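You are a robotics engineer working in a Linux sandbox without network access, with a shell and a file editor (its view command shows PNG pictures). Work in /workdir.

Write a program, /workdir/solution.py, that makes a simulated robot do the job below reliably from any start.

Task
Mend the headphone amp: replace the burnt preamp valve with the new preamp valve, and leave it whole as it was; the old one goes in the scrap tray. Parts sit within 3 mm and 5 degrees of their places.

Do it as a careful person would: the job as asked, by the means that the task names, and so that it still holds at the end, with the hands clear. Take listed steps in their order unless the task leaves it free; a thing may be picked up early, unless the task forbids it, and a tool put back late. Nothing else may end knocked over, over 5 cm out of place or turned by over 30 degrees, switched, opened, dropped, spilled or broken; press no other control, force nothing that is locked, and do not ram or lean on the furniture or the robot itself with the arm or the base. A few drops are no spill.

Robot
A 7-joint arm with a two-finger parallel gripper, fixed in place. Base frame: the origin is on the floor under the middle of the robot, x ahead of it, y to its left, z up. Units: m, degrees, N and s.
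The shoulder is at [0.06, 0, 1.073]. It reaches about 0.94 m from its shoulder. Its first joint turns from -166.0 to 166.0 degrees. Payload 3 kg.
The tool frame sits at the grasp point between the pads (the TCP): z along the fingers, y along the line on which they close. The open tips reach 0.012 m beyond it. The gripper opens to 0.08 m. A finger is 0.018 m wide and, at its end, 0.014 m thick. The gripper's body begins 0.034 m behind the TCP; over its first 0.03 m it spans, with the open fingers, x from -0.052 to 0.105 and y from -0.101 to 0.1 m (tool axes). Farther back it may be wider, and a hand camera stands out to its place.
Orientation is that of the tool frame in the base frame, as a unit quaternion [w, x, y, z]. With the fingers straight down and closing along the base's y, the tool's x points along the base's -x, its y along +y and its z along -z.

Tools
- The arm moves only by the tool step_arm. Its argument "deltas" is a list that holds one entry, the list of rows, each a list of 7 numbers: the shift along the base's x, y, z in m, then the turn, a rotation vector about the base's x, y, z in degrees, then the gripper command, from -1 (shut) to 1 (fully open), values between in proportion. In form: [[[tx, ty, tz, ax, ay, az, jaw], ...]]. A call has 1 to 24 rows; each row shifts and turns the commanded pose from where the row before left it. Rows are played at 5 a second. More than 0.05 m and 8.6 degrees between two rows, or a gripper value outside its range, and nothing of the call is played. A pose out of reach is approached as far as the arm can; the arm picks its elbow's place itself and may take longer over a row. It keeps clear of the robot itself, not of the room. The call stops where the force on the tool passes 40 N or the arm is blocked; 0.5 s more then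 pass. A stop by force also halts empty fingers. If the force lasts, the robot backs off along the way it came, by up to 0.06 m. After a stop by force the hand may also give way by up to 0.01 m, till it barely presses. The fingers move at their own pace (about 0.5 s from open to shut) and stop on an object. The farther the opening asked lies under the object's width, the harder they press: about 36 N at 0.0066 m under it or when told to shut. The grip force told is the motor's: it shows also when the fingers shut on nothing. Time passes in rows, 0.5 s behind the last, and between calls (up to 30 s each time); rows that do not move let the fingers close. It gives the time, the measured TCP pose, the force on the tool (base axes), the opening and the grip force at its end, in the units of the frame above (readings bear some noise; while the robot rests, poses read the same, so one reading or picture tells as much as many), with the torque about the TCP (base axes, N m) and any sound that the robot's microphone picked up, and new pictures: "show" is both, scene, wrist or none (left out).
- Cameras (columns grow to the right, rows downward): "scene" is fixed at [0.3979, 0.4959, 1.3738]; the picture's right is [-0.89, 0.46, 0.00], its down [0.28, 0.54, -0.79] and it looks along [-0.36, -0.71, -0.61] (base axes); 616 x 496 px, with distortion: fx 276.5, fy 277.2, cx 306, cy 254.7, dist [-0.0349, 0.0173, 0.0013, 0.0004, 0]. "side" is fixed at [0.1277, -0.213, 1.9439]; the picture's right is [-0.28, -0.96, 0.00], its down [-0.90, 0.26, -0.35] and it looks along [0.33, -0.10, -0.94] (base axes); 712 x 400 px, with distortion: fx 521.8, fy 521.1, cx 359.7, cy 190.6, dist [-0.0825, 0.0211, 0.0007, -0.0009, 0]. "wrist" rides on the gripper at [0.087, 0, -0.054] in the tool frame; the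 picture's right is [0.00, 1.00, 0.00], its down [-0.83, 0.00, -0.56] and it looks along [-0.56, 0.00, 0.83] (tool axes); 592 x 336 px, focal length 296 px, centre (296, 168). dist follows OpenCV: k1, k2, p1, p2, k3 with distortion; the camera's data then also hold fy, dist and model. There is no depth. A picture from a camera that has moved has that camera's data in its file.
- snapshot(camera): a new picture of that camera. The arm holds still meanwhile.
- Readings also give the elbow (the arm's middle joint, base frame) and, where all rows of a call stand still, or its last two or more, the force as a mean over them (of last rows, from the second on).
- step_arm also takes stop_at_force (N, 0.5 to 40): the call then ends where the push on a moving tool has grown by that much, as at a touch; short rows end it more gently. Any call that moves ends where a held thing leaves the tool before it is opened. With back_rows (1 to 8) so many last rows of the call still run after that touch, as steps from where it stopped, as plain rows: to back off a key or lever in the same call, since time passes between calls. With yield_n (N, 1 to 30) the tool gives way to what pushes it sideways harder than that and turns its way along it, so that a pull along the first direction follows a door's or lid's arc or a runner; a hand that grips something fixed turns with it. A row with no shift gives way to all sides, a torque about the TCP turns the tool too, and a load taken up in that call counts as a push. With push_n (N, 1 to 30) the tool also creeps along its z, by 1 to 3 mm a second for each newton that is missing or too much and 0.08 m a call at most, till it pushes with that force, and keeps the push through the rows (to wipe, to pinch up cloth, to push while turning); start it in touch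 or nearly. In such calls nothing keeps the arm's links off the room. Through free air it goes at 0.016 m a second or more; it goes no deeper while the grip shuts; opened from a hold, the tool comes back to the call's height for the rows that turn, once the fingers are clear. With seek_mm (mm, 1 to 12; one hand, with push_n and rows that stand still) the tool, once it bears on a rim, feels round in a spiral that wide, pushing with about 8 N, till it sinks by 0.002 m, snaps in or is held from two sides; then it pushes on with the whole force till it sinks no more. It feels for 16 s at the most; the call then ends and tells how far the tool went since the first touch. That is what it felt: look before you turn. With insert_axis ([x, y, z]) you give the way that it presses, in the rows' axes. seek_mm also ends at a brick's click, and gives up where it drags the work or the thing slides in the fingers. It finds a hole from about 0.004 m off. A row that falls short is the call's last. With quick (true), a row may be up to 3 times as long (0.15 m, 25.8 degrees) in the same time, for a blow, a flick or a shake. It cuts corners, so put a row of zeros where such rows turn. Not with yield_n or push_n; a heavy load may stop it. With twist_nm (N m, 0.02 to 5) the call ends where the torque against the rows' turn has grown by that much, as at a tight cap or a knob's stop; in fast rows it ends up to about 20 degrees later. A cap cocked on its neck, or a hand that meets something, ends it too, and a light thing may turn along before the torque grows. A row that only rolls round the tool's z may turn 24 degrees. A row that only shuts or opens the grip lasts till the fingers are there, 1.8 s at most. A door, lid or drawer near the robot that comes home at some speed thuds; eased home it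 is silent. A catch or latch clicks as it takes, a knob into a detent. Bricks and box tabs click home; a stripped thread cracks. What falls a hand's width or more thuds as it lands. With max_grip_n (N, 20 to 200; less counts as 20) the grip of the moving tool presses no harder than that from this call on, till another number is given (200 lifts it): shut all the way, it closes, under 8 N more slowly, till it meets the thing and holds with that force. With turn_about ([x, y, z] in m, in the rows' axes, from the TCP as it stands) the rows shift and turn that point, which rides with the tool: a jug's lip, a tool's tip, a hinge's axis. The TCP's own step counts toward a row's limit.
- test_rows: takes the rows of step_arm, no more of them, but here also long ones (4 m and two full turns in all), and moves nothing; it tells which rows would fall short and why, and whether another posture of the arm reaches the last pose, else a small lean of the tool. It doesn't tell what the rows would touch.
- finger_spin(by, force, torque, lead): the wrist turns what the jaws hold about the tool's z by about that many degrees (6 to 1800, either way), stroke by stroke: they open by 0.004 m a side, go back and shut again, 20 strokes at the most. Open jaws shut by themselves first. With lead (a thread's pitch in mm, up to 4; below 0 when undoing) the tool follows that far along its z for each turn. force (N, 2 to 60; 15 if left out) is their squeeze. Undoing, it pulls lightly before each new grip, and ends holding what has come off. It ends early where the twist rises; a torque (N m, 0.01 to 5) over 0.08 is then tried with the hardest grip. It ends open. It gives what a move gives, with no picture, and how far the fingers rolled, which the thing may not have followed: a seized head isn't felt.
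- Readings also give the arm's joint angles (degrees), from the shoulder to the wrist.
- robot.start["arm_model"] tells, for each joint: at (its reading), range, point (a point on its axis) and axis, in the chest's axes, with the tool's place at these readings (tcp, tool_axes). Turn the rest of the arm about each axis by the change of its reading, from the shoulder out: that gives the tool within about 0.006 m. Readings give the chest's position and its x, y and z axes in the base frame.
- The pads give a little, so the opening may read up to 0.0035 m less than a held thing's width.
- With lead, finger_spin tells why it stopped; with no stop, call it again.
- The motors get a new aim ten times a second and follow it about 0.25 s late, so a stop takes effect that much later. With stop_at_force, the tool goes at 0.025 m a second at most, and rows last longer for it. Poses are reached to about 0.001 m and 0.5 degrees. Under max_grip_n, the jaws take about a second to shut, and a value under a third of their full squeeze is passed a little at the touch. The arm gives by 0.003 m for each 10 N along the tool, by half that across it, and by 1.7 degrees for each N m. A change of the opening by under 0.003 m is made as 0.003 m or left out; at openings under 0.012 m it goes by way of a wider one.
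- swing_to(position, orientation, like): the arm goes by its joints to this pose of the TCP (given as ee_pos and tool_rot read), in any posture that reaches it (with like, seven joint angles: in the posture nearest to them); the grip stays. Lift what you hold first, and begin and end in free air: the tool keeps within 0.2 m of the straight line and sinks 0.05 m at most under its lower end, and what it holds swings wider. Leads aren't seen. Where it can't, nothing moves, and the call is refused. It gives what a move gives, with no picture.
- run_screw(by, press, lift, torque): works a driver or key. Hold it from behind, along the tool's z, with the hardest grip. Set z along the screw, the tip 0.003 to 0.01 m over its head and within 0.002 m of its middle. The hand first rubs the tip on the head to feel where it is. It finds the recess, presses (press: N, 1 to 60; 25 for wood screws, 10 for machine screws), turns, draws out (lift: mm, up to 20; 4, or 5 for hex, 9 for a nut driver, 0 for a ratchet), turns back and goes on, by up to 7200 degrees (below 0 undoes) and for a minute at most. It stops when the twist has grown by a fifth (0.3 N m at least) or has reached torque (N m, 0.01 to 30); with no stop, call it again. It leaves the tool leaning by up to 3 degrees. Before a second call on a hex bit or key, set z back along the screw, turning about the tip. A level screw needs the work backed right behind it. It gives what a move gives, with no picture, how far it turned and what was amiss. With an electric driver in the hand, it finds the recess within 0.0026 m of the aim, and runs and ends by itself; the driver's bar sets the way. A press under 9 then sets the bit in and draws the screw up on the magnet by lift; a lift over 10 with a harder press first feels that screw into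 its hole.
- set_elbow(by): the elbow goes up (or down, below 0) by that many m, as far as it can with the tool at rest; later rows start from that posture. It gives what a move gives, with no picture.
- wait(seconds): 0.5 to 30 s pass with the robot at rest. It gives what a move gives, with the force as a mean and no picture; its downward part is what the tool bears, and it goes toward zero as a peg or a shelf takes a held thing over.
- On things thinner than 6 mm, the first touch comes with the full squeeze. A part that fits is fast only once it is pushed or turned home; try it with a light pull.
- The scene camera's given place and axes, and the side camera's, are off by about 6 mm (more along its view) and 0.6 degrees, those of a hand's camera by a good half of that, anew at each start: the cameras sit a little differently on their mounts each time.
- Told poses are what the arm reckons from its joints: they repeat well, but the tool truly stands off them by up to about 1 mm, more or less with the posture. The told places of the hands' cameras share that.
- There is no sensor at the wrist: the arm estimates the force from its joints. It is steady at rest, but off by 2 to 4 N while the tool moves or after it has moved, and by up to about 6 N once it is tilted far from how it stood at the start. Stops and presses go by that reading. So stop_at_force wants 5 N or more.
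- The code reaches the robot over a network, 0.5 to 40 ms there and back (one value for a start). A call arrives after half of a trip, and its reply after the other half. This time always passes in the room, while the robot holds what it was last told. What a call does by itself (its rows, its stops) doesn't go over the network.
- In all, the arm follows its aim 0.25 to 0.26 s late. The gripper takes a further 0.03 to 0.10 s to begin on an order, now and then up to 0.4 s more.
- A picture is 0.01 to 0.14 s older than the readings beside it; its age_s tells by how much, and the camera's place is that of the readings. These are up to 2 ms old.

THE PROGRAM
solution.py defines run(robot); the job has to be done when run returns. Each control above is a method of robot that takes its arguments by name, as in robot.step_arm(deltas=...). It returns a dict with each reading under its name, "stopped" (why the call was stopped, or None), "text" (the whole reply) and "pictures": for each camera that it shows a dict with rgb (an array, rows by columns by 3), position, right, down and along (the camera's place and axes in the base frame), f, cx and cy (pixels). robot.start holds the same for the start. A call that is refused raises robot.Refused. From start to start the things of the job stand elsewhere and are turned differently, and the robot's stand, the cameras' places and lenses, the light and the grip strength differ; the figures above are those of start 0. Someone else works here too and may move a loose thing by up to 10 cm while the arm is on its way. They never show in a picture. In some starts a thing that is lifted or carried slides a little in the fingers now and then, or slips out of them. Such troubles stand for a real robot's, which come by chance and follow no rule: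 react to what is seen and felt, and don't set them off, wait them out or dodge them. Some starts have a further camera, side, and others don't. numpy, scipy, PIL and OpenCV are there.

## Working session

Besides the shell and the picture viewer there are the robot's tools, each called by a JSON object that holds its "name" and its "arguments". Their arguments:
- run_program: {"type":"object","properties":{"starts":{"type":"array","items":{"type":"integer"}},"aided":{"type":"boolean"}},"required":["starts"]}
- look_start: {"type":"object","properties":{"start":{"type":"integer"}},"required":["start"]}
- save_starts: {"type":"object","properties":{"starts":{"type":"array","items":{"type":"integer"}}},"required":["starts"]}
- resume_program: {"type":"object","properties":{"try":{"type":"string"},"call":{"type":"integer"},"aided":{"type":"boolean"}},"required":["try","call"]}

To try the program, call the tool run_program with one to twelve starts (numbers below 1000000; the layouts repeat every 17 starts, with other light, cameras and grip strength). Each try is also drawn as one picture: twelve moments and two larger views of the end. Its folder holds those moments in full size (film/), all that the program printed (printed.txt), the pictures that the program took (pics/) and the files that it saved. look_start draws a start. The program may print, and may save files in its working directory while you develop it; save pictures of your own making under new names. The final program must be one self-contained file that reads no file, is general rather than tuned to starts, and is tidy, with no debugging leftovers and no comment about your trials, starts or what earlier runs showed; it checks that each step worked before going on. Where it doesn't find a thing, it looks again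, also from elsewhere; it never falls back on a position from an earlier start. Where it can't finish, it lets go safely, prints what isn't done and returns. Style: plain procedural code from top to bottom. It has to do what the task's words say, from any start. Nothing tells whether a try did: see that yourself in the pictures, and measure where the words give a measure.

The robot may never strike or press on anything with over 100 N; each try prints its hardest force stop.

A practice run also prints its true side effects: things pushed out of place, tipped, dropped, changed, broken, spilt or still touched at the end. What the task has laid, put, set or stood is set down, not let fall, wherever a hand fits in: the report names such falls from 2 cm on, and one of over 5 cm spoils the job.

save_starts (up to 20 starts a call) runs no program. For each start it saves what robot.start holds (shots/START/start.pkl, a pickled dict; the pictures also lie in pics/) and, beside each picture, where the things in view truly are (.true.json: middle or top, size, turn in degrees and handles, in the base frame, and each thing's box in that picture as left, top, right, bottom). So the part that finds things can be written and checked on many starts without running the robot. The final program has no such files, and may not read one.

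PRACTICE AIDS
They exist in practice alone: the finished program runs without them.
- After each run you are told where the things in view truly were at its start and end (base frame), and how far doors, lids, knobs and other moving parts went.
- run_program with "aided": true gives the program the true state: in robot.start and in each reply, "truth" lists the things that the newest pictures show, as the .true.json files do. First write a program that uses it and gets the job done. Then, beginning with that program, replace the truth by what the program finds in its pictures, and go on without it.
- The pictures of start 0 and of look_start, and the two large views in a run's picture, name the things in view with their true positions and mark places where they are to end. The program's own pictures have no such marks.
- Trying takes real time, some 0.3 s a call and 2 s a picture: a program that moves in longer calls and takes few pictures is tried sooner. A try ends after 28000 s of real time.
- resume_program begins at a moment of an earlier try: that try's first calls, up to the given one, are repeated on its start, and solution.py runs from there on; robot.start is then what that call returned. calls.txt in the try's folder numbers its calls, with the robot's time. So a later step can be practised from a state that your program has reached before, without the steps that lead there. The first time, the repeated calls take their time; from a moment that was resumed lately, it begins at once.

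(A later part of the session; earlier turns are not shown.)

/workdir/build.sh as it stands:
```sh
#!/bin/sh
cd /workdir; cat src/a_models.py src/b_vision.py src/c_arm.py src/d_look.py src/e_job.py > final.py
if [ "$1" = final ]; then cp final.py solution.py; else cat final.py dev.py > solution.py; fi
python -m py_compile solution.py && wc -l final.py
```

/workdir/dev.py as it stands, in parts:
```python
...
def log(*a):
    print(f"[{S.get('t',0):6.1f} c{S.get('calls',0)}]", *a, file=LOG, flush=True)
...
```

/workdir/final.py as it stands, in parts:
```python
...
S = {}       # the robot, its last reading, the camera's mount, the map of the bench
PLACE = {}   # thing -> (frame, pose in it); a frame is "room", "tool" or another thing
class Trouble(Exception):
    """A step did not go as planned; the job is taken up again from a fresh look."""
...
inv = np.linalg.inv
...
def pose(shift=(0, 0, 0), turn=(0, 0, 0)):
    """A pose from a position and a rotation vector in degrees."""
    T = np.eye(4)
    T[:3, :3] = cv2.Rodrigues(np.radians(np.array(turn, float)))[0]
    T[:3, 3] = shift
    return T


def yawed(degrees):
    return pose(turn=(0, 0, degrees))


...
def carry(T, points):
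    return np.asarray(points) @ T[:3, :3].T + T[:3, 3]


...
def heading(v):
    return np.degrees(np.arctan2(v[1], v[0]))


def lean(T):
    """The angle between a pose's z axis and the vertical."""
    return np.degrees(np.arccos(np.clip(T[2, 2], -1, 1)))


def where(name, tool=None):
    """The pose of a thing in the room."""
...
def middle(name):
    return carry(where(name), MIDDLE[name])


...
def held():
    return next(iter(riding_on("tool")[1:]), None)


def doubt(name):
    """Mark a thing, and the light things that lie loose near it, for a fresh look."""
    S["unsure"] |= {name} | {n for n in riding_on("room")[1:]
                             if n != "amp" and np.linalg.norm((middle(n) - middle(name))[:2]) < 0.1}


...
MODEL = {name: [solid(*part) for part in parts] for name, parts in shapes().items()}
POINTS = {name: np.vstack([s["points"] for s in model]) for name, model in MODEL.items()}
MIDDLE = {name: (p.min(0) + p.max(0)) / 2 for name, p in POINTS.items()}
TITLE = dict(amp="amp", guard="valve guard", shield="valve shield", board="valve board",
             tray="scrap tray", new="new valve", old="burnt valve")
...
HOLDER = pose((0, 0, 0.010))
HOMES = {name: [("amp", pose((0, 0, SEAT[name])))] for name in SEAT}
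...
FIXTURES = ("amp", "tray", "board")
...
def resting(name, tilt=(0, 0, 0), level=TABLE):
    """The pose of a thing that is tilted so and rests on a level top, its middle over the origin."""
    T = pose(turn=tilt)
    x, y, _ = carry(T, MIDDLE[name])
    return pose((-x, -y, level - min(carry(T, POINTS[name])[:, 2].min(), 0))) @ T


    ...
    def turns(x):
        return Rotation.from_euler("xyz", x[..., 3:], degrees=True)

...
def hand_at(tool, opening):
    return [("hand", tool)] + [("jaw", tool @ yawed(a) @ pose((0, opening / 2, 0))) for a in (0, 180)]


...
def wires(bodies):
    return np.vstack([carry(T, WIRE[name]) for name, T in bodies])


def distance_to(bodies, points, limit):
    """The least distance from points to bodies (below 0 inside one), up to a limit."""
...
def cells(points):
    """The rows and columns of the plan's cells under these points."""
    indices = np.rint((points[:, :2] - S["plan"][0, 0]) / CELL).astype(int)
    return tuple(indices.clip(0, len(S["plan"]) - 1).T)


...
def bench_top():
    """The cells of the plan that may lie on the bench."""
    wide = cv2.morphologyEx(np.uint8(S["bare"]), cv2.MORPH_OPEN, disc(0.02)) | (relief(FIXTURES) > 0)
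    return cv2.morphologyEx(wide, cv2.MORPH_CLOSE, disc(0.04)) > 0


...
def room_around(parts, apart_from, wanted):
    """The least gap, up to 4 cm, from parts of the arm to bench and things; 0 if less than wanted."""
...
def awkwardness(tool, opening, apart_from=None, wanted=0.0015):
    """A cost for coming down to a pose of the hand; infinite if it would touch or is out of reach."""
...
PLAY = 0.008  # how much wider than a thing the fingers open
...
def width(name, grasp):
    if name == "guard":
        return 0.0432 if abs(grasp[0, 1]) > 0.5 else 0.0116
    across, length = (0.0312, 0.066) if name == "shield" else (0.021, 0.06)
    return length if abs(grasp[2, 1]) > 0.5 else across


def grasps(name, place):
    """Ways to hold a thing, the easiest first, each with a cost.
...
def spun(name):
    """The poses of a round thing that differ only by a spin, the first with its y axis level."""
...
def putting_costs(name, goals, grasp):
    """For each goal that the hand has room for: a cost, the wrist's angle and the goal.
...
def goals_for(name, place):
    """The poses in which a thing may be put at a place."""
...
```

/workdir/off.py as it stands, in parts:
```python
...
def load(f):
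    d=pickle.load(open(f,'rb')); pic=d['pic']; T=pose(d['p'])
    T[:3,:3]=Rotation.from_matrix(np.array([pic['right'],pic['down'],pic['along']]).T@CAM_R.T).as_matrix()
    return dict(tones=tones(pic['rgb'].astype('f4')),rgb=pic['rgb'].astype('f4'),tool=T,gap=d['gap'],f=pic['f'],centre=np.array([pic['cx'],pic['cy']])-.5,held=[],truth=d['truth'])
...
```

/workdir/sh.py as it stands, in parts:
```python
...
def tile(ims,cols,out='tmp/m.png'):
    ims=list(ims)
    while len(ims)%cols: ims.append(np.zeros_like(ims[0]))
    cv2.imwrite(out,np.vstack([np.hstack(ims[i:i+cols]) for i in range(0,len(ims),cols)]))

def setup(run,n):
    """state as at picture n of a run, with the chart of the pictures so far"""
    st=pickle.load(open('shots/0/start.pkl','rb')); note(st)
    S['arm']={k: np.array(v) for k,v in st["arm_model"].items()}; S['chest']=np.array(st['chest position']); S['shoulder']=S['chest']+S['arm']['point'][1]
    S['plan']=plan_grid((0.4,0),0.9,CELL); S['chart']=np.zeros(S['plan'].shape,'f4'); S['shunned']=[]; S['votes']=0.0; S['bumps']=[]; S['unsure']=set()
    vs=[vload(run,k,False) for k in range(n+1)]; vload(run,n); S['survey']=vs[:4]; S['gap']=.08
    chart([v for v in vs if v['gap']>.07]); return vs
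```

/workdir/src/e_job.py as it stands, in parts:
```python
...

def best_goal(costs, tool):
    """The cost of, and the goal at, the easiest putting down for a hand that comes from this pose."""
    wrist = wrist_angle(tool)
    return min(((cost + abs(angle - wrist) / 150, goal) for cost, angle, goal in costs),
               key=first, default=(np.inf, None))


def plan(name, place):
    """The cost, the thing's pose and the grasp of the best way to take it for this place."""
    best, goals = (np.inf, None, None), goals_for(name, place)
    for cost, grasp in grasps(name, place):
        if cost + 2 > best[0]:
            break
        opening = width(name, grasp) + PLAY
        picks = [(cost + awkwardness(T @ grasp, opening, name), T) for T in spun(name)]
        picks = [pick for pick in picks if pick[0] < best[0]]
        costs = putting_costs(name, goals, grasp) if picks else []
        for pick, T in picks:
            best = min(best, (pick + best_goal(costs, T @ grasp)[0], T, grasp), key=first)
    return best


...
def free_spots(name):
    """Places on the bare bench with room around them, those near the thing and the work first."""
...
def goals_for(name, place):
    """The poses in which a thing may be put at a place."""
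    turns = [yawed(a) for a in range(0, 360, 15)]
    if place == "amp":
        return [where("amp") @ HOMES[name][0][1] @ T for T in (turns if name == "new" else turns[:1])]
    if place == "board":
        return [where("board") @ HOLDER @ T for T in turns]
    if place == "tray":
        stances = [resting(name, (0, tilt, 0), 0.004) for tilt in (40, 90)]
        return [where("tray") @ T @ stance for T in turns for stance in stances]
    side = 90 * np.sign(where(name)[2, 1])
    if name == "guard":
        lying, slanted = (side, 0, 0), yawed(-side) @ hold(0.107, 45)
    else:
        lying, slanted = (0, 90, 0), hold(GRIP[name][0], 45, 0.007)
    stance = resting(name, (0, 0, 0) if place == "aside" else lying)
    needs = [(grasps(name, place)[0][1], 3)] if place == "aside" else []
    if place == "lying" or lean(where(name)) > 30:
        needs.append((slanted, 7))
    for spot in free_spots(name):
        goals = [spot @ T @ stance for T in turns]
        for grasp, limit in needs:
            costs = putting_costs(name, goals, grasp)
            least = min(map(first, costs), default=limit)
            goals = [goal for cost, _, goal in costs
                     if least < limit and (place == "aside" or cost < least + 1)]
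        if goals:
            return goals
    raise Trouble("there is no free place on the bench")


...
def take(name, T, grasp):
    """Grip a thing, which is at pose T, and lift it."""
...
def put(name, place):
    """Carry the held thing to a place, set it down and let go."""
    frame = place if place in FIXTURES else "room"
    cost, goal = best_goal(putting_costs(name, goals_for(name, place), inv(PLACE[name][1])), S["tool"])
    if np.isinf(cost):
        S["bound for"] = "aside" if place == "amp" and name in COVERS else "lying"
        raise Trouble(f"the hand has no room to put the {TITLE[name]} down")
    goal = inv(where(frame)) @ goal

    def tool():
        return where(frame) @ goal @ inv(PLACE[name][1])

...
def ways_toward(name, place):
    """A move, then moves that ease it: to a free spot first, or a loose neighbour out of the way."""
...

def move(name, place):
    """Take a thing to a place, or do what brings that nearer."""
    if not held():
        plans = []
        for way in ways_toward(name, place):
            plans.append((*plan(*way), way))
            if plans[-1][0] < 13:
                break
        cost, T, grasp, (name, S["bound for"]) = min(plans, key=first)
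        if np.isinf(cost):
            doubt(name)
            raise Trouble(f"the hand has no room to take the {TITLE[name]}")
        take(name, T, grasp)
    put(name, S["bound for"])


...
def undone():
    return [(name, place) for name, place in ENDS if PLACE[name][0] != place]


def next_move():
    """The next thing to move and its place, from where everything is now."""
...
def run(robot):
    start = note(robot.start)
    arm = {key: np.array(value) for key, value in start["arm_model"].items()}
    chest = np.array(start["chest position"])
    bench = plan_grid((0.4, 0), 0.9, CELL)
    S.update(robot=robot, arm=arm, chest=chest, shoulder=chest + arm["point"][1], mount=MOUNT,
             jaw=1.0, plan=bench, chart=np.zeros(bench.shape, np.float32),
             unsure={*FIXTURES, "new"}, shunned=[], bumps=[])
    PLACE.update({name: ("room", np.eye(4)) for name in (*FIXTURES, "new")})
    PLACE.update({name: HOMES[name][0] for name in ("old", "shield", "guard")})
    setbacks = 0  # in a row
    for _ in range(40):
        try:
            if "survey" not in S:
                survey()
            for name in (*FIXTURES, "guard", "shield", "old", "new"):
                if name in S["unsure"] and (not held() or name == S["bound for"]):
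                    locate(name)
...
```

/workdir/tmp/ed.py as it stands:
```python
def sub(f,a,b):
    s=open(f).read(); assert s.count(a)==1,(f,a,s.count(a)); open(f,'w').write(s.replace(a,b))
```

{"name": "run_program", "arguments": {"starts": [26,27,28], "aided": true}}

```text
start 26: the program ran to its end; ended at 640 s after 337 calls; force stops 0; side effects: none; picture: runs/021_start26/film.png
truly, at the start (base frame, m): headphone amp middle [0.74, -0.005, 0.786], turned -11.0 degrees; valve shield middle [0.737, -0.026, 0.823], turned -11.0 degrees; valve guard middle [0.737, -0.026, 0.845], turned -11.0 degrees; power valve middle [0.686, -0.016, 0.829], turned -11.0 degrees; power valve middle [0.788, -0.035, 0.829], turned -11.0 degrees; new preamp valve middle [0.581, 0.34, 0.756], turned 132.0 degrees; scrap tray inside top [0.505, 0.424, 0.744], turned -35.0 degrees
truly, at the end (base frame, m): headphone amp middle [0.74, -0.005, 0.786], turned -11.0 degrees; valve shield middle [0.737, -0.025, 0.823], turned -1.0 degrees; valve guard middle [0.737, -0.026, 0.845], turned -11.0 degrees; power valve middle [0.686, -0.016, 0.829], turned -11.0 degrees; power valve middle [0.788, -0.035, 0.829], turned -11.0 degrees; new preamp valve middle [0.737, -0.026, 0.821], turned -101.0 degrees; burnt preamp valve middle [0.505, 0.427, 0.754], turned 59.0 degrees; scrap tray inside top [0.505, 0.424, 0.744], turned -35.0 degrees; cress seedling middle [0.863, -0.438, 0.913], turned 125.0 degrees
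truly, parts that move: kitchen scale tare button slides from 0 (shut) to 2 (open) mm: -0 at the start, -0 to -0 on the way, -0 at the end; heated propagator lamp switch turns from 0 (shut) to 48 (open) degrees: -0 at the start, -0 to -0 on the way, -0 at the end; heated propagator warmth selector turns from 0 (shut) to 150 (open) degrees: 0 at the start, 0 to 0 on the way, 0 at the end
Setback: the new valve slipped out of the fingers.
The amp is mended.

start 27: the program ran to its end; ended at 659 s after 348 calls; force stops 0; side effects: none; picture: runs/021_start27/film.png
truly, at the start (base frame, m): headphone amp middle [0.829, 0.112, 0.786], turned -17.0 degrees; valve shield middle [0.823, 0.093, 0.823], turned -17.0 degrees; valve guard middle [0.823, 0.093, 0.845], turned -17.0 degrees; power valve middle [0.773, 0.108, 0.829], turned -17.0 degrees; power valve middle [0.873, 0.077, 0.829], turned -17.0 degrees; new preamp valve middle [0.573, 0.343, 0.757], turned 146.0 degrees; scrap tray inside top [0.474, 0.451, 0.744], turned -43.0 degrees
truly, at the end (base frame, m): headphone amp middle [0.829, 0.112, 0.786], turned -17.0 degrees; valve shield middle [0.641, 0.115, 0.755], turned 45.0 degrees; valve guard middle [0.47, 0.247, 0.795], turned -5.0 degrees; power valve middle [0.773, 0.108, 0.829], turned -17.0 degrees; power valve middle [0.873, 0.077, 0.829], turned -17.0 degrees; new preamp valve middle [0.823, 0.093, 0.821], turned 141.0 degrees; burnt preamp valve middle [0.469, 0.455, 0.754], turned 62.0 degrees; scrap tray inside top [0.474, 0.451, 0.744], turned -43.0 degrees; valve board middle [0.545, 0.346, 0.749], turned -45.0 degrees; teal band t-shirt middle [1.049, 0.242, 0.772], its own corners (two of the hem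, then the upper outer ends) [[0.996, 0.183, 0.741], [1.041, 0.24, 0.741], [1.154, 0.207, 0.741], [0.956, 0.258, 0.741]], the middle of its top edge [1.124, 0.285, 0.745], 21% lying open; scrap tray middle [0.474, 0.451, 0.752], turned -43.0 degrees
truly, parts that move: kitchen scale tare button slides from 0 (shut) to 2 (open) mm: -0 at the start, -0 to -0 on the way, -0 at the end; heated propagator lamp switch turns from 0 (shut) to 48 (open) degrees: -0 at the start, -0 to -0 on the way, -0 at the end; heated propagator warmth selector turns from 0 (shut) to 150 (open) degrees: 0 at the start, 0 to 0 on the way, 0 at the end
Setback: the valve shield slipped out of the fingers.
Setback: the valve shield slipped out of the fingers.
Setback: the hand has no room to take the valve shield.
Setback: the hand has no room to take the valve shield.
CRASH ^^^
  File "solution.py", line 1566, in __init__
    if S['nt'] > 4 + S.get('drops', 0) or S['t'] > 1000 + 200 * S.get('drops', 0): raise RuntimeError('too many')
                                                                                   ^^^^^^^^^^^^^^^^^^^^^^^^^^^^^^
RuntimeError: too many

start 28: the program ran to its end; ended at 576 s after 297 calls; force stops 0; side effects: none; picture: runs/021_start28/film.png
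truly, at the start (base frame, m): headphone amp middle [0.654, -0.457, 0.786], turned -38.0 degrees; valve shield middle [0.642, -0.473, 0.823], turned -38.0 degrees; valve guard middle [0.642, -0.473, 0.845], turned -38.0 degrees; power valve middle [0.601, -0.441, 0.829], turned -38.0 degrees; power valve middle [0.682, -0.505, 0.829], turned -38.0 degrees; new preamp valve middle [0.527, -0.243, 0.756], turned -101.0 degrees; burnt preamp valve middle [0.642, -0.473, 0.821], turned -38.0 degrees; scrap tray inside top [0.564, -0.11, 0.744], turned -91.0 degrees
truly, at the end (base frame, m): headphone amp middle [0.654, -0.457, 0.786], turned -38.0 degrees; valve shield middle [0.641, -0.473, 0.823], turned -38.0 degrees; valve guard middle [0.642, -0.473, 0.845], turned -38.0 degrees; power valve middle [0.601, -0.441, 0.829], turned -38.0 degrees; power valve middle [0.682, -0.505, 0.829], turned -38.0 degrees; new preamp valve middle [0.642, -0.473, 0.821], turned 111.0 degrees; burnt preamp valve middle [0.568, -0.107, 0.754], turned 2.0 degrees; scrap tray inside top [0.564, -0.11, 0.744], turned -91.0 degrees; jacket middle [1.002, -0.467, 1.23], turned -85.0 degrees; teal band t-shirt middle [0.863, -0.671, 0.772], its own corners (two of the hem, then the upper outer ends) [[0.784, -0.675, 0.741], [0.856, -0.667, 0.741], [0.912, -0.769, 0.741], [0.808, -0.594, 0.741]], the middle of its top edge [0.947, -0.693, 0.745], 21% lying open; valve board middle [0.583, -0.246, 0.749], turned -100.0 degrees
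truly, parts that move: kitchen scale tare button slides from 0 (shut) to 2 (open) mm: -0 at the start, -0 to -0 on the way, -0 at the end; toaster browning dial turns from 0 (shut) to 250 (open) degrees: 100 at the start, 100 to 100 on the way, 100 at the end; toaster lever slides from 0 (shut) to 76 (open) mm: -0 at the start, -0 to -0 on the way, -0 at the end
The amp is mended.
```

```bash
cd /workdir && grep -E "plan|TROUBLE|take|put|found|let go|lifted|STOP|SOUND|ferried" runs/021_start27/log.txt | cut -c1-230 | tail -42; echo; grep -E "plan|TROUBLE|take|put|found|let go" runs/021_start26/log.txt | cut -c1-200 | head -30; cat sh.py
```

```text
[ 403.0 c210]   lifted tcp [544.8 345.9 815.7] F [3.0, -0.5, -3.8] gap 0.0194 gf 28.8 J [  35   31    0  117   -1   33 -143]
[ 403.0 c210] put new amp
[ 410.6 c212]   ferried 8s top 0.079 [  35   31    0  117   -1   33 -143] -> [   8   49   -9   78    8   54 -151] want [   1   49    0   78    0   54 -147]
[ 413.7 c214]   ferried 2s top 0.070 [   8   48   -9   78    8   54 -151] -> [  12   56   -7   64    7   60 -144] want [   7   56    0   64    0   60 -141]
[ 418.9 c219]    STOP stopped in row 6: touch z 0.8448 F [1.6, -3.7, 0.1] gap 0.0194
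[ 421.3 c220]    STOP stopped in row 9: touch z 0.8373 F [-0.4, -1.5, 0.4] gap 0.0194
[ 421.3 c220]   let go new foot [823.4  93.2 791.4] tcp [824.   92.9 837.3] F [-0.4, -1.5, 0.4] gap 0.0194 gf 28.5 J [  11   58   -7   62    6   60 -144]
[ 443.0 c234]   found new amp [823.2  93.3 818.9] lean 0.0 yaw -17.3
[ 443.0 c234]   plan shield amp 2.5 0.4s [ 0.  0. 61.] tilt 0 hand 0 [ 19.  34.   0. 114.   0.  32. -26.]
[ 443.0 c234] take shield
[ 462.8 c245]    STOP stopped in row 3: the held thing left the tool z 0.823 F [0.1, -1.7, -3.4] gap 0.0086
[ 462.8 c245] TROUBLE the valve shield slipped out of the fingers | tcp [634.3 196.2 823. ] F [0.1, -1.7, -3.4] gap 0.0086 gf 0.1 J [ 18  31   1 115  -1  34 -25]
[ 483.5 c257]   found shield room [636.1 197.4 773. ] lean 0.1 yaw -90.0
[ 483.5 c257]   plan shield amp 3.0 0.4s [ 0.  0. 61.] tilt 0 hand 0 [ 19.  34.   0. 113.  -0.  33. -26.]
[ 483.5 c257] take shield
[ 507.6 c268]   lifted tcp [635.8 196.8 820.6] F [-0.5, -0.3, -3.5] gap 0.0302 gf 29.7 J [ 19  32   0 114   0  34 -26]
[ 507.6 c268] put shield amp
[ 509.4 c269]    STOP stopped in row 7: the held thing left the tool z 0.8588 F [0.5, -0.2, -2.5] gap 0.0065
[ 509.4 c269] TROUBLE the valve shield slipped out of the fingers | tcp [669.8 133.9 858.8] F [0.5, -0.2, -2.5] gap 0.0065 gf 0.1 J [  9  29   3 111  -2  40 -51]
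[ 551.9 c293]   found shield room [641.4 114.  754.9] lean 89.9 yaw -136.0
[ 551.9 c293]   plan shield aside inf 0.4s
[ 551.9 c293]   plan shield lying inf 1.8s
[ 551.9 c293]   plan guard aside 2.2 0.6s [  0.   0. 107.] tilt 0 hand 0 [  8.  17.   0. 134.   0.  29.  24.]
[ 551.9 c293] take guard
[ 575.1 c304]   lifted tcp [570.2  75.7 866.4] F [0.2, -0.9, -3.9] gap 0.0119 gf 28.9 J [  8  14   0 134   0  32  23]
[ 575.1 c304] put guard aside
[ 578.5 c305]   ferried 3s top 0.050 [  8  14   0 134   0  32  23] -> [ 16   4   7 146  -1  30  24] want [ 23   4   0 146   0  30  23]
[ 591.2 c310]    STOP stopped in row 8: touch z 0.8471 F [1.0, -0.8, -1.6] gap 0.0119
[ 591.2 c310]   let go guard foot [480.6 180.1 739.8] tcp [480.4 180.3 847.1] F [1.0, -0.8, -1.6] gap 0.0119 gf 28.7 J [ 16  10   7 146  -3  25  25]
[ 614.5 c324]   found shield room [641.2 114.3 754.8] lean 90.2 yaw -136.3
[ 614.5 c324]   plan shield aside inf 1.1s
[ 614.5 c324]   plan shield lying inf 2.1s
[ 614.5 c324] TROUBLE the hand has no room to take the valve shield | tcp [679.  114.5 902.8] F [0.9, -1.4, -1.0] gap 0.0796 gf 0.1 J [   9   24    1  113   -2   38 -168]
[ 636.8 c336]   found shield room [641.1 114.5 755.2] lean 90.1 yaw -135.9
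[ 636.8 c336]   plan shield aside inf 1.1s
[ 636.8 c336]   plan shield lying inf 2.2s
[ 636.8 c336] TROUBLE the hand has no room to take the valve shield | tcp [622.6 146.8 902.6] F [2.0, -1.4, -2.1] gap 0.0796 gf 0.1 J [ 15  19  -2 120   7  43  69]
[ 659.3 c348]   found shield room [641.2 114.5 755.1] lean 90.1 yaw -136.1
[ 659.3 c348]   plan shield aside inf 1.2s
[ 659.3 c348]   plan shield lying inf 2.2s
[ 659.3 c348] TROUBLE the hand has no room to take the valve shield | tcp [679.  114.5 903.3] F [2.7, -1.2, -2.6] gap 0.0796 gf 0.0 J [   9   24    1  113   -2   39 -168]
    raise Trouble(f"the hand has no room to take the {TITLE[name]}")

[  73.7 c36]   found amp room [740.7  -5.5 805.3] lean 0.0 yaw -10.8
[  89.7 c43]   found tray room [504.3 424.9 752.1] lean 0.0 yaw 144.6
[ 101.5 c50]   found board room [605.8 330.7 749. ] lean 0.0 yaw 131.8
[ 123.9 c62]   found new room [579.1 338.9 756.2] lean 89.9 yaw 132.2
[ 123.9 c62]   plan new board inf 0.0s
[ 123.9 c62]   plan new lying 10.9 3.2s [-8.  0. 14.] tilt 90 hand 0 [ 33.  39.   0. 113.   0.  29. -10.]
[ 123.9 c62] take new
[ 147.8 c73] TROUBLE the new valve slipped out of the fingers | tcp [569.  330.4 784.7] F [0.4, 0.3, -0.1] gap 0.0 gf 21.8 J [ 32  36   1 114  -1  30  -9]
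[ 158.3 c81]   found board room [607.1 329.4 749. ] lean 0.0 yaw 131.5
[ 177.2 c92]   found new room [578.5 337.  756. ] lean 90.2 yaw 129.6
[ 177.2 c92]   plan new board inf 0.0s
[ 177.2 c92]   plan new lying 10.7 3.6s [-8.   0.  17.5] tilt 90 hand 0 [ 33.  39.   0. 112.  -0.  29.  -5.]
[ 177.2 c92] take new
[ 203.2 c103] put new lying
[ 211.9 c109]   let go new foot [465.6 225.5 750.1] tcp [477.4 237.4 757. ] F [-1.2, -0.1, 2.6] gap 0.0202 gf 32.2 J [ 29  27   0 139  -3  14 -13]
[ 235.8 c123]   found new room [485.5 244.7 749.9] lean 91.4 yaw 173.9
[ 235.8 c123]   plan new board 11.7 0.3s [-7.  0. 35.] tilt 45 hand 46 [33. 48.  0. 96. -8. 82. -6.]
[ 235.8 c123] take new
[ 257.7 c134] put new board
[ 272.7 c141]   let go new foot [607.3 328.2 750.1] tcp [608.4 322.9 788.5] F [-0.8, -1.3, -0.1] gap 0.0191 gf 32.2 J [ -11   49   37  109   37   30 -119]
[ 296.0 c155]   found new board [607.1 328.6 777.8] lean 0.0 yaw 131.4
[ 296.0 c155]   plan guard aside 2.0 0.5s [  0.   0. 107.] tilt 0 hand 0 [-2. 34.  0. 97. -0. 50.  9.]
[ 296.0 c155] take guard
[ 318.1 c167] put guard aside
[ 336.6 c174]   let go guard foot [508.9 120.1 739.6] tcp [509.9 120.2 846.8] F [0.9, -0.2, -1.7] gap 0.0119 gf 32.2 J [  6  11   9 144  -4  25   3]
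[ 339.5 c176]   plan shield aside 2.3 3.5s [ 0.  0. 61.] tilt 0 hand 0 [ -2.  38.   0.  97.  -0.  45. -36.]
[ 339.5 c176] take shield
[ 362.4 c188] put shield aside
[ 377.6 c195]   let go shield foot [710.1 185.1 739.9] tcp [710.2 184.7 802. ] F [-1.0, -0.4, -0.4] gap 0.0302 gf 31.4 J [  9  43   8  96  -8  41 -40]
[ 380.4 c197]   plan old tray 2.0 0.5s [ 0.  0. 46.] tilt 0 hand 0 [-2. 39.  0. 97. -0. 44. 39.]
import sys,pickle,traceback
src=open('final.py').read(); exec(src)
np.set_printoptions(precision=2, suppress=True, linewidth=170)
def vload(run,n,state=True):
    d=pickle.load(open(f'{run}/v{n:03d}.pkl','rb')); d['rgb']=d['rgb'].astype('f4'); d['tones']=tones(d['rgb'])
    if state:
        PLACE.clear(); PLACE.update(d['PLACE']); S['mount']=d['mount']; S['tool']=d['tool']; S['bench colour']=d['bench']
    return d
def draw(view,names,sc=2):
    im=cv2.resize((255*(view['rgb'][...,::-1]/255)**.8).astype('u1'),None,fx=sc,fy=sc,interpolation=cv2.INTER_CUBIC)
    for k in names:
        try:
            for u in project(view,camera(view),outline(view,k)[0]): cv2.circle(im,tuple(np.round((u+.5)*sc-.5).astype(int)),0 if sc<4 else 1,(0,255,0),-1)
        except Exception: pass
    return im
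def crop(view,name,sc=4,w=400,h=400,ov=True):
    im=np.pad(draw(view,[name] if ov else [],sc),((h,h),(w,w),(0,0))); c=(project(view,camera(view),carry(where(name,view['tool']),MIDDLE[name])).clip(0,[592,336])*sc).astype(int)+[w,h]
    return im[c[1]-h//2:c[1]+h//2,c[0]-w//2:c[0]+w//2]
def tile(ims,cols,out='tmp/m.png'):
    ims=list(ims)
    while len(ims)%cols: ims.append(np.zeros_like(ims[0]))
    cv2.imwrite(out,np.vstack([np.hstack(ims[i:i+cols]) for i in range(0,len(ims),cols)]))

def setup(run,n):
    """state as at picture n of a run, with the chart of the pictures so far"""
    st=pickle.load(open('shots/0/start.pkl','rb')); note(st)
    S['arm']={k: np.array(v) for k,v in st["arm_model"].items()}; S['chest']=np.array(st['chest position']); S['shoulder']=S['chest']+S['arm']['point'][1]
    S['plan']=plan_grid((0.4,0),0.9,CELL); S['chart']=np.zeros(S['plan'].shape,'f4'); S['shunned']=[]; S['votes']=0.0; S['bumps']=[]; S['unsure']=set()
    vs=[vload(run,k,False) for k in range(n+1)]; vload(run,n); S['survey']=vs[:4]; S['gap']=.08
    chart([v for v in vs if v['gap']>.07]); return vs
```

View /workdir/runs/021_start27/film.png

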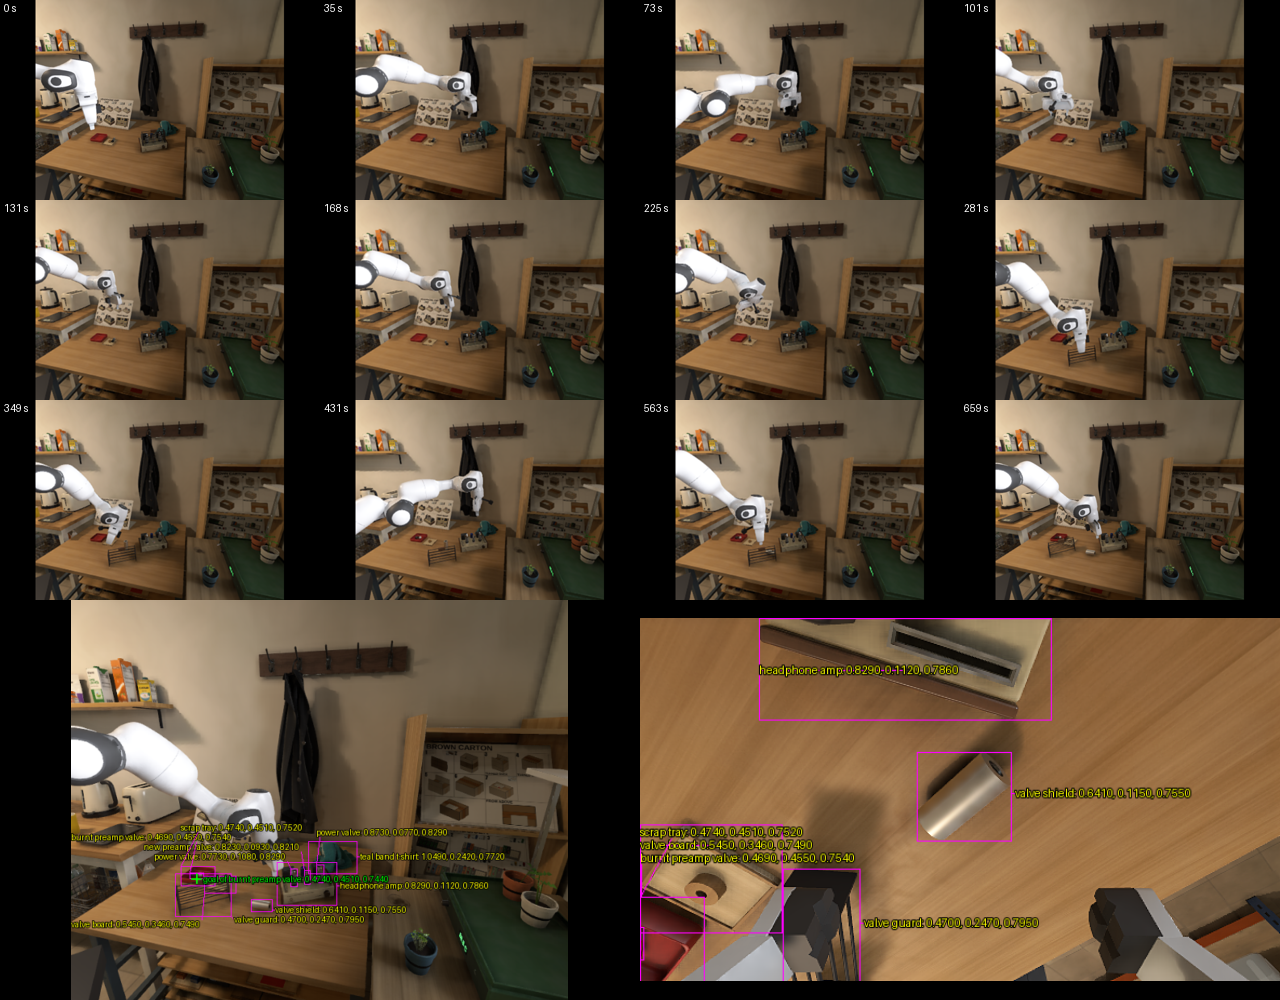

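```bash
cd /workdir && ls runs/021_start27/v*.pkl | tail -1 && cat > tmp/d1.py <<'EOF'
exec(open('sh.py').read())
import glob
run='runs/021_start27'; n=len(glob.glob(run+'/v*.pkl'))-1
setup(run,n); S['jaw']=1
print({k:(v[0],middle(k).round(3)) for k,v in PLACE.items()})
name='shield'
for place in ('aside','lying'):
    goals=goals_for(name,place); print(place,len(goals), goals[0][:3,3], [round(heading(g[:3,2])) for g in goals][:30])
    k=0
    for cost,grasp in grasps(name,place):
        picks=[awkwardness(T@grasp,width(name,grasp)+PLAY,name) for T in spun(name)]
        if np.isfinite(min(picks)):
            c=putting_costs(name,goals,grasp)
            print('  ',round(cost,1),grasp[:3,3]*1000,round(180-lean(grasp)),round(min(picks),1),len(c), [ (round(room_around(hand_at(g@grasp,.039),name,.0015),4), round(180-lean(g@grasp))) for g in goals[:2]])
            k+=1
            if k>12: break
EOF
OMP_NUM_THREADS=1 python tmp/d1.py
```

```text
runs/021_start27/v064.pkl
{'amp': ('room', array([0.83, 0.11, 0.81])), 'tray': ('room', array([0.48, 0.45, 0.75])), 'board': ('room', array([0.55, 0.35, 0.75])), 'new': ('amp', array([0.82, 0.09, 0.82])), 'old': ('tray', array([0.47, 0.46, 0.75])), 'shield': ('room', array([0.64, 0.12, 0.76])), 'guard': ('room', array([0.48, 0.18, 0.8 ]))}
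aside 6 [0.63 0.09 0.74] [0, 0, 0, 0, 0, 0]
lying 5 [0.65 0.11 0.76] [-135, -120, -105, -90, -75]
   3.1 [ 0.  0. 21.] 90 5.4 0 [(np.float64(0.0), 0), (np.float64(-0.0), 0)]
   3.6 [ 0.   0.  17.5] 90 3.0 0 [(np.float64(0.0), 0), (np.float64(-0.0), 0)]
   4.2 [-2.03  0.   49.  ] 115 4.2 0 [(np.float64(-0.0), 25), (np.float64(-0.0), 25)]
   4.3 [ 0.  0. 14.] 90 3.0 0 [(np.float64(-0.0), 0), (np.float64(-0.0), 0)]
   4.5 [-2.  0. 21.] 90 5.4 0 [(np.float64(0.0), 0), (np.float64(-0.0), 0)]
   4.7 [-2.03  0.   52.5 ] 115 4.1 0 [(np.float64(0.0), 25), (np.float64(-0.0), 25)]
   5.0 [-2.   0.  17.5] 90 2.2 0 [(np.float64(0.0), 0), (np.float64(-0.0), 0)]
   5.1 [ 0.   0.  10.5] 90 3.0 0 [(np.float64(-0.0), 0), (np.float64(-0.0), 0)]
   5.4 [-2.03  0.   56.  ] 115 4.1 0 [(np.float64(-0.0), 25), (np.float64(0.0), 25)]
   5.6 [-4.03  0.   49.  ] 115 3.2 0 [(np.float64(-0.0), 25), (np.float64(-0.0), 25)]
   5.7 [-2.  0. 14.] 90 2.1 0 [(np.float64(-0.0), 0), (np.float64(-0.0), 0)]
   5.9 [-4.  0. 21.] 90 5.4 0 [(np.float64(0.0), 0), (np.float64(-0.0), 0)]
   6.1 [-4.03  0.   52.5 ] 115 2.4 0 [(np.float64(0.0), 25), (np.float64(-0.0), 25)]
```

```bash
cd /workdir && cat > tmp/e1.py <<'EOF'
import sys; sys.path.insert(0, 'tmp')
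from ed import sub
E='src/e_job.py'
sub(E, '''def best_goal(costs, tool):''', '''def first_with_room(name, choices, grasp):
    """The putting costs for the first of several sets of goals that the hand has room for."""
    return next(filter(None, (putting_costs(name, goals, grasp) for goals in choices)), [])


def best_goal(costs, tool):''')
sub(E, '''    best, goals = (np.inf, None, None), goals_for(name, place)''', '''    best, choices = (np.inf, None, None), goals_for(name, place)''')
sub(E, '''        costs = putting_costs(name, goals, grasp) if picks else []''', '''        costs = first_with_room(name, choices, grasp) if picks else []''')
sub(E, '''    """The poses in which a thing may be put at a place."""''', '''    """Sets of poses in which a thing may be put at a place; on the bench, one set per free spot."""''')
sub(E, '''        return [where("amp") @ HOMES[name][0][1] @ T for T in (turns if name == "new" else turns[:1])]''',
       '''        return [[where("amp") @ HOMES[name][0][1] @ T for T in (turns if name == "new" else turns[:1])]]''')
sub(E, '''        return [where("board") @ HOLDER @ T for T in turns]''', '''        return [[where("board") @ HOLDER @ T for T in turns]]''')
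sub(E, '''        return [where("tray") @ T @ stance for T in turns for stance in stances]''', '''        return [[where("tray") @ T @ stance for T in turns for stance in stances]]''')
sub(E, '''    for spot in free_spots(name):
        goals = [spot''', '''    choices = []
    for spot in free_spots(name):
        goals = [spot''')
sub(E, '''        if goals:
            return goals
    raise Trouble("there is no free place on the bench")
''', '''        choices += [goals] if goals else []
        if len(choices) == 4:
            break
    return choices
''')
sub(E, '''    cost, goal = best_goal(putting_costs(name, goals_for(name, place), inv(PLACE[name][1])), S["tool"])''',
       '''    costs = first_with_room(name, goals_for(name, place), inv(PLACE[name][1]))
    cost, goal = best_goal(costs, S["tool"])''')
sub(E, '''def move(name, place):
    """Take a thing to a place, or do what brings that nearer."""
    if not held():
        plans = []
        for way in ways_toward(name, place):
            plans.append((*plan(*way), way))
            if plans[-1][0] < 13:
                break
        cost, T, grasp, (name, S["bound for"]) = min(plans, key=first)
        if np.isinf(cost):
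            doubt(name)
            raise Trouble(f"the hand has no room to take the {TITLE[name]}")
        take(name, T, grasp)
    put(name, S["bound for"])
''', '''def choose_way(name, place):
    """The thing to take next, its pose, the grasp and its place.

    The more side moves have just been made, the more awkward the direct move may be.
    """
    plans = []
    for way in ways_toward(name, place):
        plans.append((*plan(*way), way))
        if plans[-1][0] < 13 + 10 * S["side moves"]:
            break
    cost, T, grasp, way = min(plans, key=first)
    if np.isinf(cost):
        doubt(name)
        raise Trouble(f"the hand has no room to take the {TITLE[name]}")
    S["side moves"] = 0 if way == (name, place) else S["side moves"] + 1
    return way[0], T, grasp, way[1]


def move(name, place):
    """Take a thing to a place, or do what brings that nearer."""
    if not held():
        name, T, grasp, S["bound for"] = choose_way(name, place)
        take(name, T, grasp)
    put(name, S["bound for"])
''')
sub(E, '''             unsure={*FIXTURES, "new"}, shunned=[], bumps=[])
''', '''             unsure={*FIXTURES, "new"}, shunned=[], bumps=[])
    S["side moves"] = 0
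''')
EOF
python tmp/e1.py && ./build.sh && sed -i "s/S\['unsure'\]=set()/S['unsure']=set(); S['side moves']=0/" sh.py
for r in runs/01[1-8]_start* runs/021*; do n=$(grep -m1 -B3 -E "plan " $r/log.txt 2>/dev/null | grep -o -E "agree new \[[0-9, ]+\]" | tail -1); echo $r $n; done
cat > tmp/mc.py <<'EOF'
# planner-only Monte Carlo: drops at random along the way, things rolled about
exec(open('sh.py').read())
import glob,re,time,copy
def first_state(run):
    txt=open(run+'/log.txt').read().split('plan ')[0]
    return int(re.findall(r'agree new \[[0-9, ]*?(\d+)\]',txt)[-1])+1
def clear_of(name):
    others=[(n,where(n)) for n in PLACE if n!=name]
    p=wires([(name,where(name))])
    if distance_to(others,p,.01)<.001: return False
    if distance_to([(name,where(name))],np.vstack([carry(T,POINTS[n]) for n,T in others]),.01)<.001: return False
    if name!='guard' and PLACE['guard'][0]=='room':
        q=carry(inv(where('guard')),middle(name))
        if abs(q[0])<.09 and abs(q[1])<.03: return False
    return bench_top()[cells(p)].all()
def episode(run,seed,p):
    rng=np.random.default_rng(seed); hist=[]; dropped=0
    for it in range(25):
        if not undone(): return 'ok',hist
        try: name,T,grasp,place=choose_way(*next_move())
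        except Trouble as t: return f'FAIL {t}',hist
        start=carry(T,MIDDLE[name]); S['tool']=T@grasp; PLACE[name]=('tool',inv(grasp))
        cost,goal=best_goal(first_with_room(name,goals_for(name,place),grasp),S['tool'])
        if goal is None: return 'FAIL put',hist
        hist.append(f'{name}>{place}')
        S['tool']=goal@grasp
        if dropped<3 and rng.random()<p:
            dropped+=1
            for k in range(200):
                c=start+(carry(goal,MIDDLE[name])-start)*rng.random(); c[:2]+=rng.normal(size=2)*.035
                tilt=(rng.choice([0,0,90,-90]),0,0) if name=='guard' else (0,90,0)
                PLACE[name]=('room',pose((c[0],c[1],0))@yawed(rng.uniform(0,360))@resting(name,tilt))
                if clear_of(name): break
            hist[-1]+='!'; continue
        if place in FIXTURES:
            home=dict(HOMES[name]).get(place)
            PLACE[name]=(place,home) if home is not None else ('tray',inv(where('tray'))@where('tray')@resting(name,(0,90,0),.004))
        else: PLACE[name]=('room',goal)
    return 'FAIL loop',hist
if __name__=='__main__':
    seeds=range(int(sys.argv[1]),int(sys.argv[2]))
    for run in sys.argv[3:]:
        setup(run,first_state(run)); P0=dict(PLACE); tool0=S['tool']
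        for seed in seeds:
            PLACE.clear(); PLACE.update(P0); S.update(shunned=[],bumps=[],tool=tool0); S['side moves']=0; t=time.time()
            r,h=episode(run,seed*1000+int(run.split('start')[1]),.3)
            print(run[5:],seed,r,f'{time.time()-t:.0f}s',len(h),' '.join(h) if r!='ok' or len(h)>16 else '',flush=True)
            if r!='ok': pickle.dump((run,dict(PLACE),S['shunned'],S['tool']),open(f'tmp/fail_{run[5:]}_{seed}.pkl','wb'))
EOF
```

```text
1483 final.py
runs/011_start0 agree new [15, 16, 17]
runs/011_start1 agree new [15, 16, 17]
runs/011_start2 agree new [15, 16, 17]
runs/011_start3 agree new [15, 16, 17]
runs/012_start10 agree new [15, 16, 17]
runs/012_start11 agree new [24, 25, 26]
runs/012_start13 agree new [28, 29, 30]
runs/012_start14 agree new [15, 16, 17]
runs/012_start15 agree new [15, 16, 17]
runs/012_start16 agree new [15, 16, 17]
runs/012_start7 agree new [15, 16, 17]
runs/012_start8 agree new [15, 16, 17]
runs/013_start10 agree new [15, 16, 17]
runs/013_start12 agree new [15, 16, 17]
runs/013_start13 agree new [28, 29, 30]
runs/013_start14 agree new [15, 16, 17]
runs/013_start16 agree new [15, 16, 17]
runs/013_start7 agree new [15, 16, 17]
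runs/014_start4 agree new [15, 16, 17]
runs/014_start5 agree new [15, 16, 17]
runs/014_start6 agree new [15, 16, 17]
runs/014_start9 agree new [15, 16, 17]
runs/015_start4 agree new [15, 16, 17]
runs/015_start5 agree new [15, 16, 17]
runs/015_start6 agree new [15, 16, 17]
runs/015_start9 agree new [15, 16, 17]
runs/016_start1 agree new [15, 16, 17]
runs/016_start11 agree new [24, 25, 26]
runs/016_start6 agree new [15, 16, 17]
runs/016_start9 agree new [15, 16, 17]
runs/017_start10 agree new [15, 16, 17]
runs/017_start15 agree new [15, 16, 17]
runs/017_start2 agree new [15, 16, 17]
runs/017_start7 agree new [15, 16, 17]
runs/018_start12 agree new [15, 16, 17]
runs/018_start2 agree new [15, 16, 17]
runs/018_start7 agree new [15, 16, 17]
runs/018_start8 agree new [15, 16, 17]
runs/021_start26 agree new [15, 16, 17]
runs/021_start27 agree new [15, 16, 17]
runs/021_start28 agree new [15, 16, 17]
```

```bash
cd /workdir && rm -f tmp/fail_*; A="runs/011_start0 runs/016_start1 runs/018_start2 runs/011_start3 runs/015_start4 runs/015_start5 runs/016_start6 runs/018_start7 runs/018_start8"; B="runs/021_start26 runs/021_start27 runs/021_start28 runs/018_start12 runs/013_start13 runs/013_start14 runs/017_start15 runs/013_start16"; echo "$A" > tmp/A; echo "$B" > tmp/B
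export OMP_NUM_THREADS=1; (python tmp/mc.py 0 3 $A > tmp/mcA.txt 2>&1 & python tmp/mc.py 0 3 $B > tmp/mcB.txt 2>&1; wait); cat tmp/mcA.txt tmp/mcB.txt
```

```text
Still running in the background as job /tmp/bash_jobs.1000/f779ed61ea44 (pid 6557).
```

```bash
cd /workdir && cat tmp/mcA.txt tmp/mcB.txt
```

```text
011_start0 0 ok 58s 19 new>lying new>board! new>lying new>board guard>aside shield>aside old>tray new>amp! guard>aside shield>aside new>lying new>board new>amp! shield>aside new>lying new>board new>amp shield>amp guard>amp
011_start0 1 ok 33s 11 
011_start0 2 ok 35s 11 
016_start1 0 ok 61s 11 
016_start1 1 ok 35s 12 
016_start1 2 ok 46s 13 
018_start2 0 ok 46s 11 
018_start2 1 ok 41s 14 
018_start2 2 ok 47s 17 new>lying new>board guard>aside shield>aside! shield>lying shield>aside old>tray new>amp! new>lying new>board new>amp! guard>aside new>lying new>board new>amp shield>amp guard>amp
011_start3 0 FAIL the hand has no room to take the new valve 26s 8 new>board! new>lying! new>lying new>board guard>aside shield>aside old>tray new>amp!
011_start3 1 ok 29s 14 
011_start3 2 ok 34s 12 
015_start4 0 ok 28s 10 
015_start4 1 ok 37s 11 
015_start4 2 ok 48s 16 
015_start5 0 FAIL the hand has no room to take the burnt valve 13s 4 new>board guard>aside shield>aside old>tray!
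015_start5 1 FAIL the hand has no room to take the burnt valve 24s 7 new>board! new>board! new>lying new>board guard>aside shield>aside old>tray!
015_start5 2 ok 15s 10 
016_start6 0 ok 14s 8 
016_start6 1 ok 20s 11 
016_start6 2 ok 27s 12 
018_start7 0 ok 27s 14 
018_start7 1 FAIL the hand has no room to take the valve guard 24s 4 new>lying! new>lying new>board guard>aside!
018_start7 2 ok 27s 13 
018_start8 0 ok 6s 7 
018_start8 1 ok 25s 11 
018_start8 2 ok 29s 12 
021_start26 0 ok 40s 12 
021_start26 1 ok 37s 13 
021_start26 2 ok 26s 10 
021_start27 0 ok 31s 11 
021_start27 1 ok 56s 15 
021_start27 2 ok 41s 13 
021_start28 0 ok 64s 14 
021_start28 1 ok 26s 9 
021_start28 2 ok 22s 8 
018_start12 0 ok 24s 10 
018_start12 1 ok 36s 14 
018_start12 2 ok 41s 12 
013_start13 0 ok 25s 14 
013_start13 1 FAIL the hand has no room to take the new valve 19s 7 new>board guard>aside! guard>aside shield>aside old>tray new>amp! shield>aside
013_start13 2 FAIL the hand has no room to take the new valve 3s 1 new>board!
013_start14 0 ok 215s 24 new>lying new>lying new>lying new>lying new>lying new>lying new>lying new>lying new>lying new>lying new>lying new>lying! new>board! new>board guard>aside shield>aside old>tray new>amp! shield>aside new>lying new>board new>amp shield>amp guard>amp
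013_start14 1 ok 101s 17 new>lying new>lying new>lying new>lying new>lying new>lying! new>board guard>aside shield>aside old>tray new>amp shield>amp! guard>aside shield>lying! shield>aside shield>amp guard>amp
013_start14 2 ok 70s 13 
017_start15 0 ok 16s 8 
017_start15 1 ok 28s 12 
017_start15 2 FAIL the hand has no room to take the burnt valve 17s 5 new>board guard>aside! shield>aside old>tray! guard>aside
013_start16 0 ok 54s 12 
013_start16 1 ok 22s 8 
013_start16 2 FAIL the hand has no room to take the valve shield 31s 5 new>lying new>board guard>aside! guard>aside shield>aside!
```

```bash
cd /workdir && cat > tmp/showfail.py <<'EOF'
import sys; argv=sys.argv; sys.argv=argv[:1]
exec(open('tmp/mc.py').read().replace("__name__=='__main__'","False"))
COL=dict(amp=(60,160,200),tray=(40,40,200),board=(120,200,230),guard=(20,20,20),shield=(200,200,200),old=(255,0,255),new=(0,255,0))
def top(center,size=.5,px=320,extra=()):
    g=np.stack(np.meshgrid(np.linspace(center[0]+size/2,center[0]-size/2,px),np.linspace(center[1]+size/2,center[1]-size/2,px),indexing='ij'),-1)
    c=cells(g.reshape(-1,2)); im=np.where(S['bare'][c][:,None],(150,150,150),(90,90,90)); im[S['blocked'][c]>0]=(90,40,40); im=im.reshape(px,px,3).astype('u1').copy()
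    def uv(p): return np.int32(np.c_[(center[1]+size/2-p[:,1]),(center[0]+size/2-p[:,0])]/size*px)
    for n,T,col in [(n,where(n),COL[n]) for n in PLACE]+list(extra):
        for s in MODEL[n]: cv2.polylines(im,[cv2.convexHull(uv(carry(T,s['points'])))],True,col,1)
    return im
if len(argv)>1:
  ims=[]
  for f in argv[1:]:
    run,P,sh,tool=pickle.load(open(f,'rb')); setup(run,first_state(run)); PLACE.clear(); PLACE.update(P); S['shunned']=sh
    name,place=next_move(); im=top(middle(name)); cv2.putText(im,f[9:-4]+' '+name+'>'+place,(4,14),0,.42,(255,255,255)); ims.append(im)
  tile(ims,4)
EOF
OMP_NUM_THREADS=1 python tmp/showfail.py tmp/fail_*.pkl
```

```text
(no output)
```

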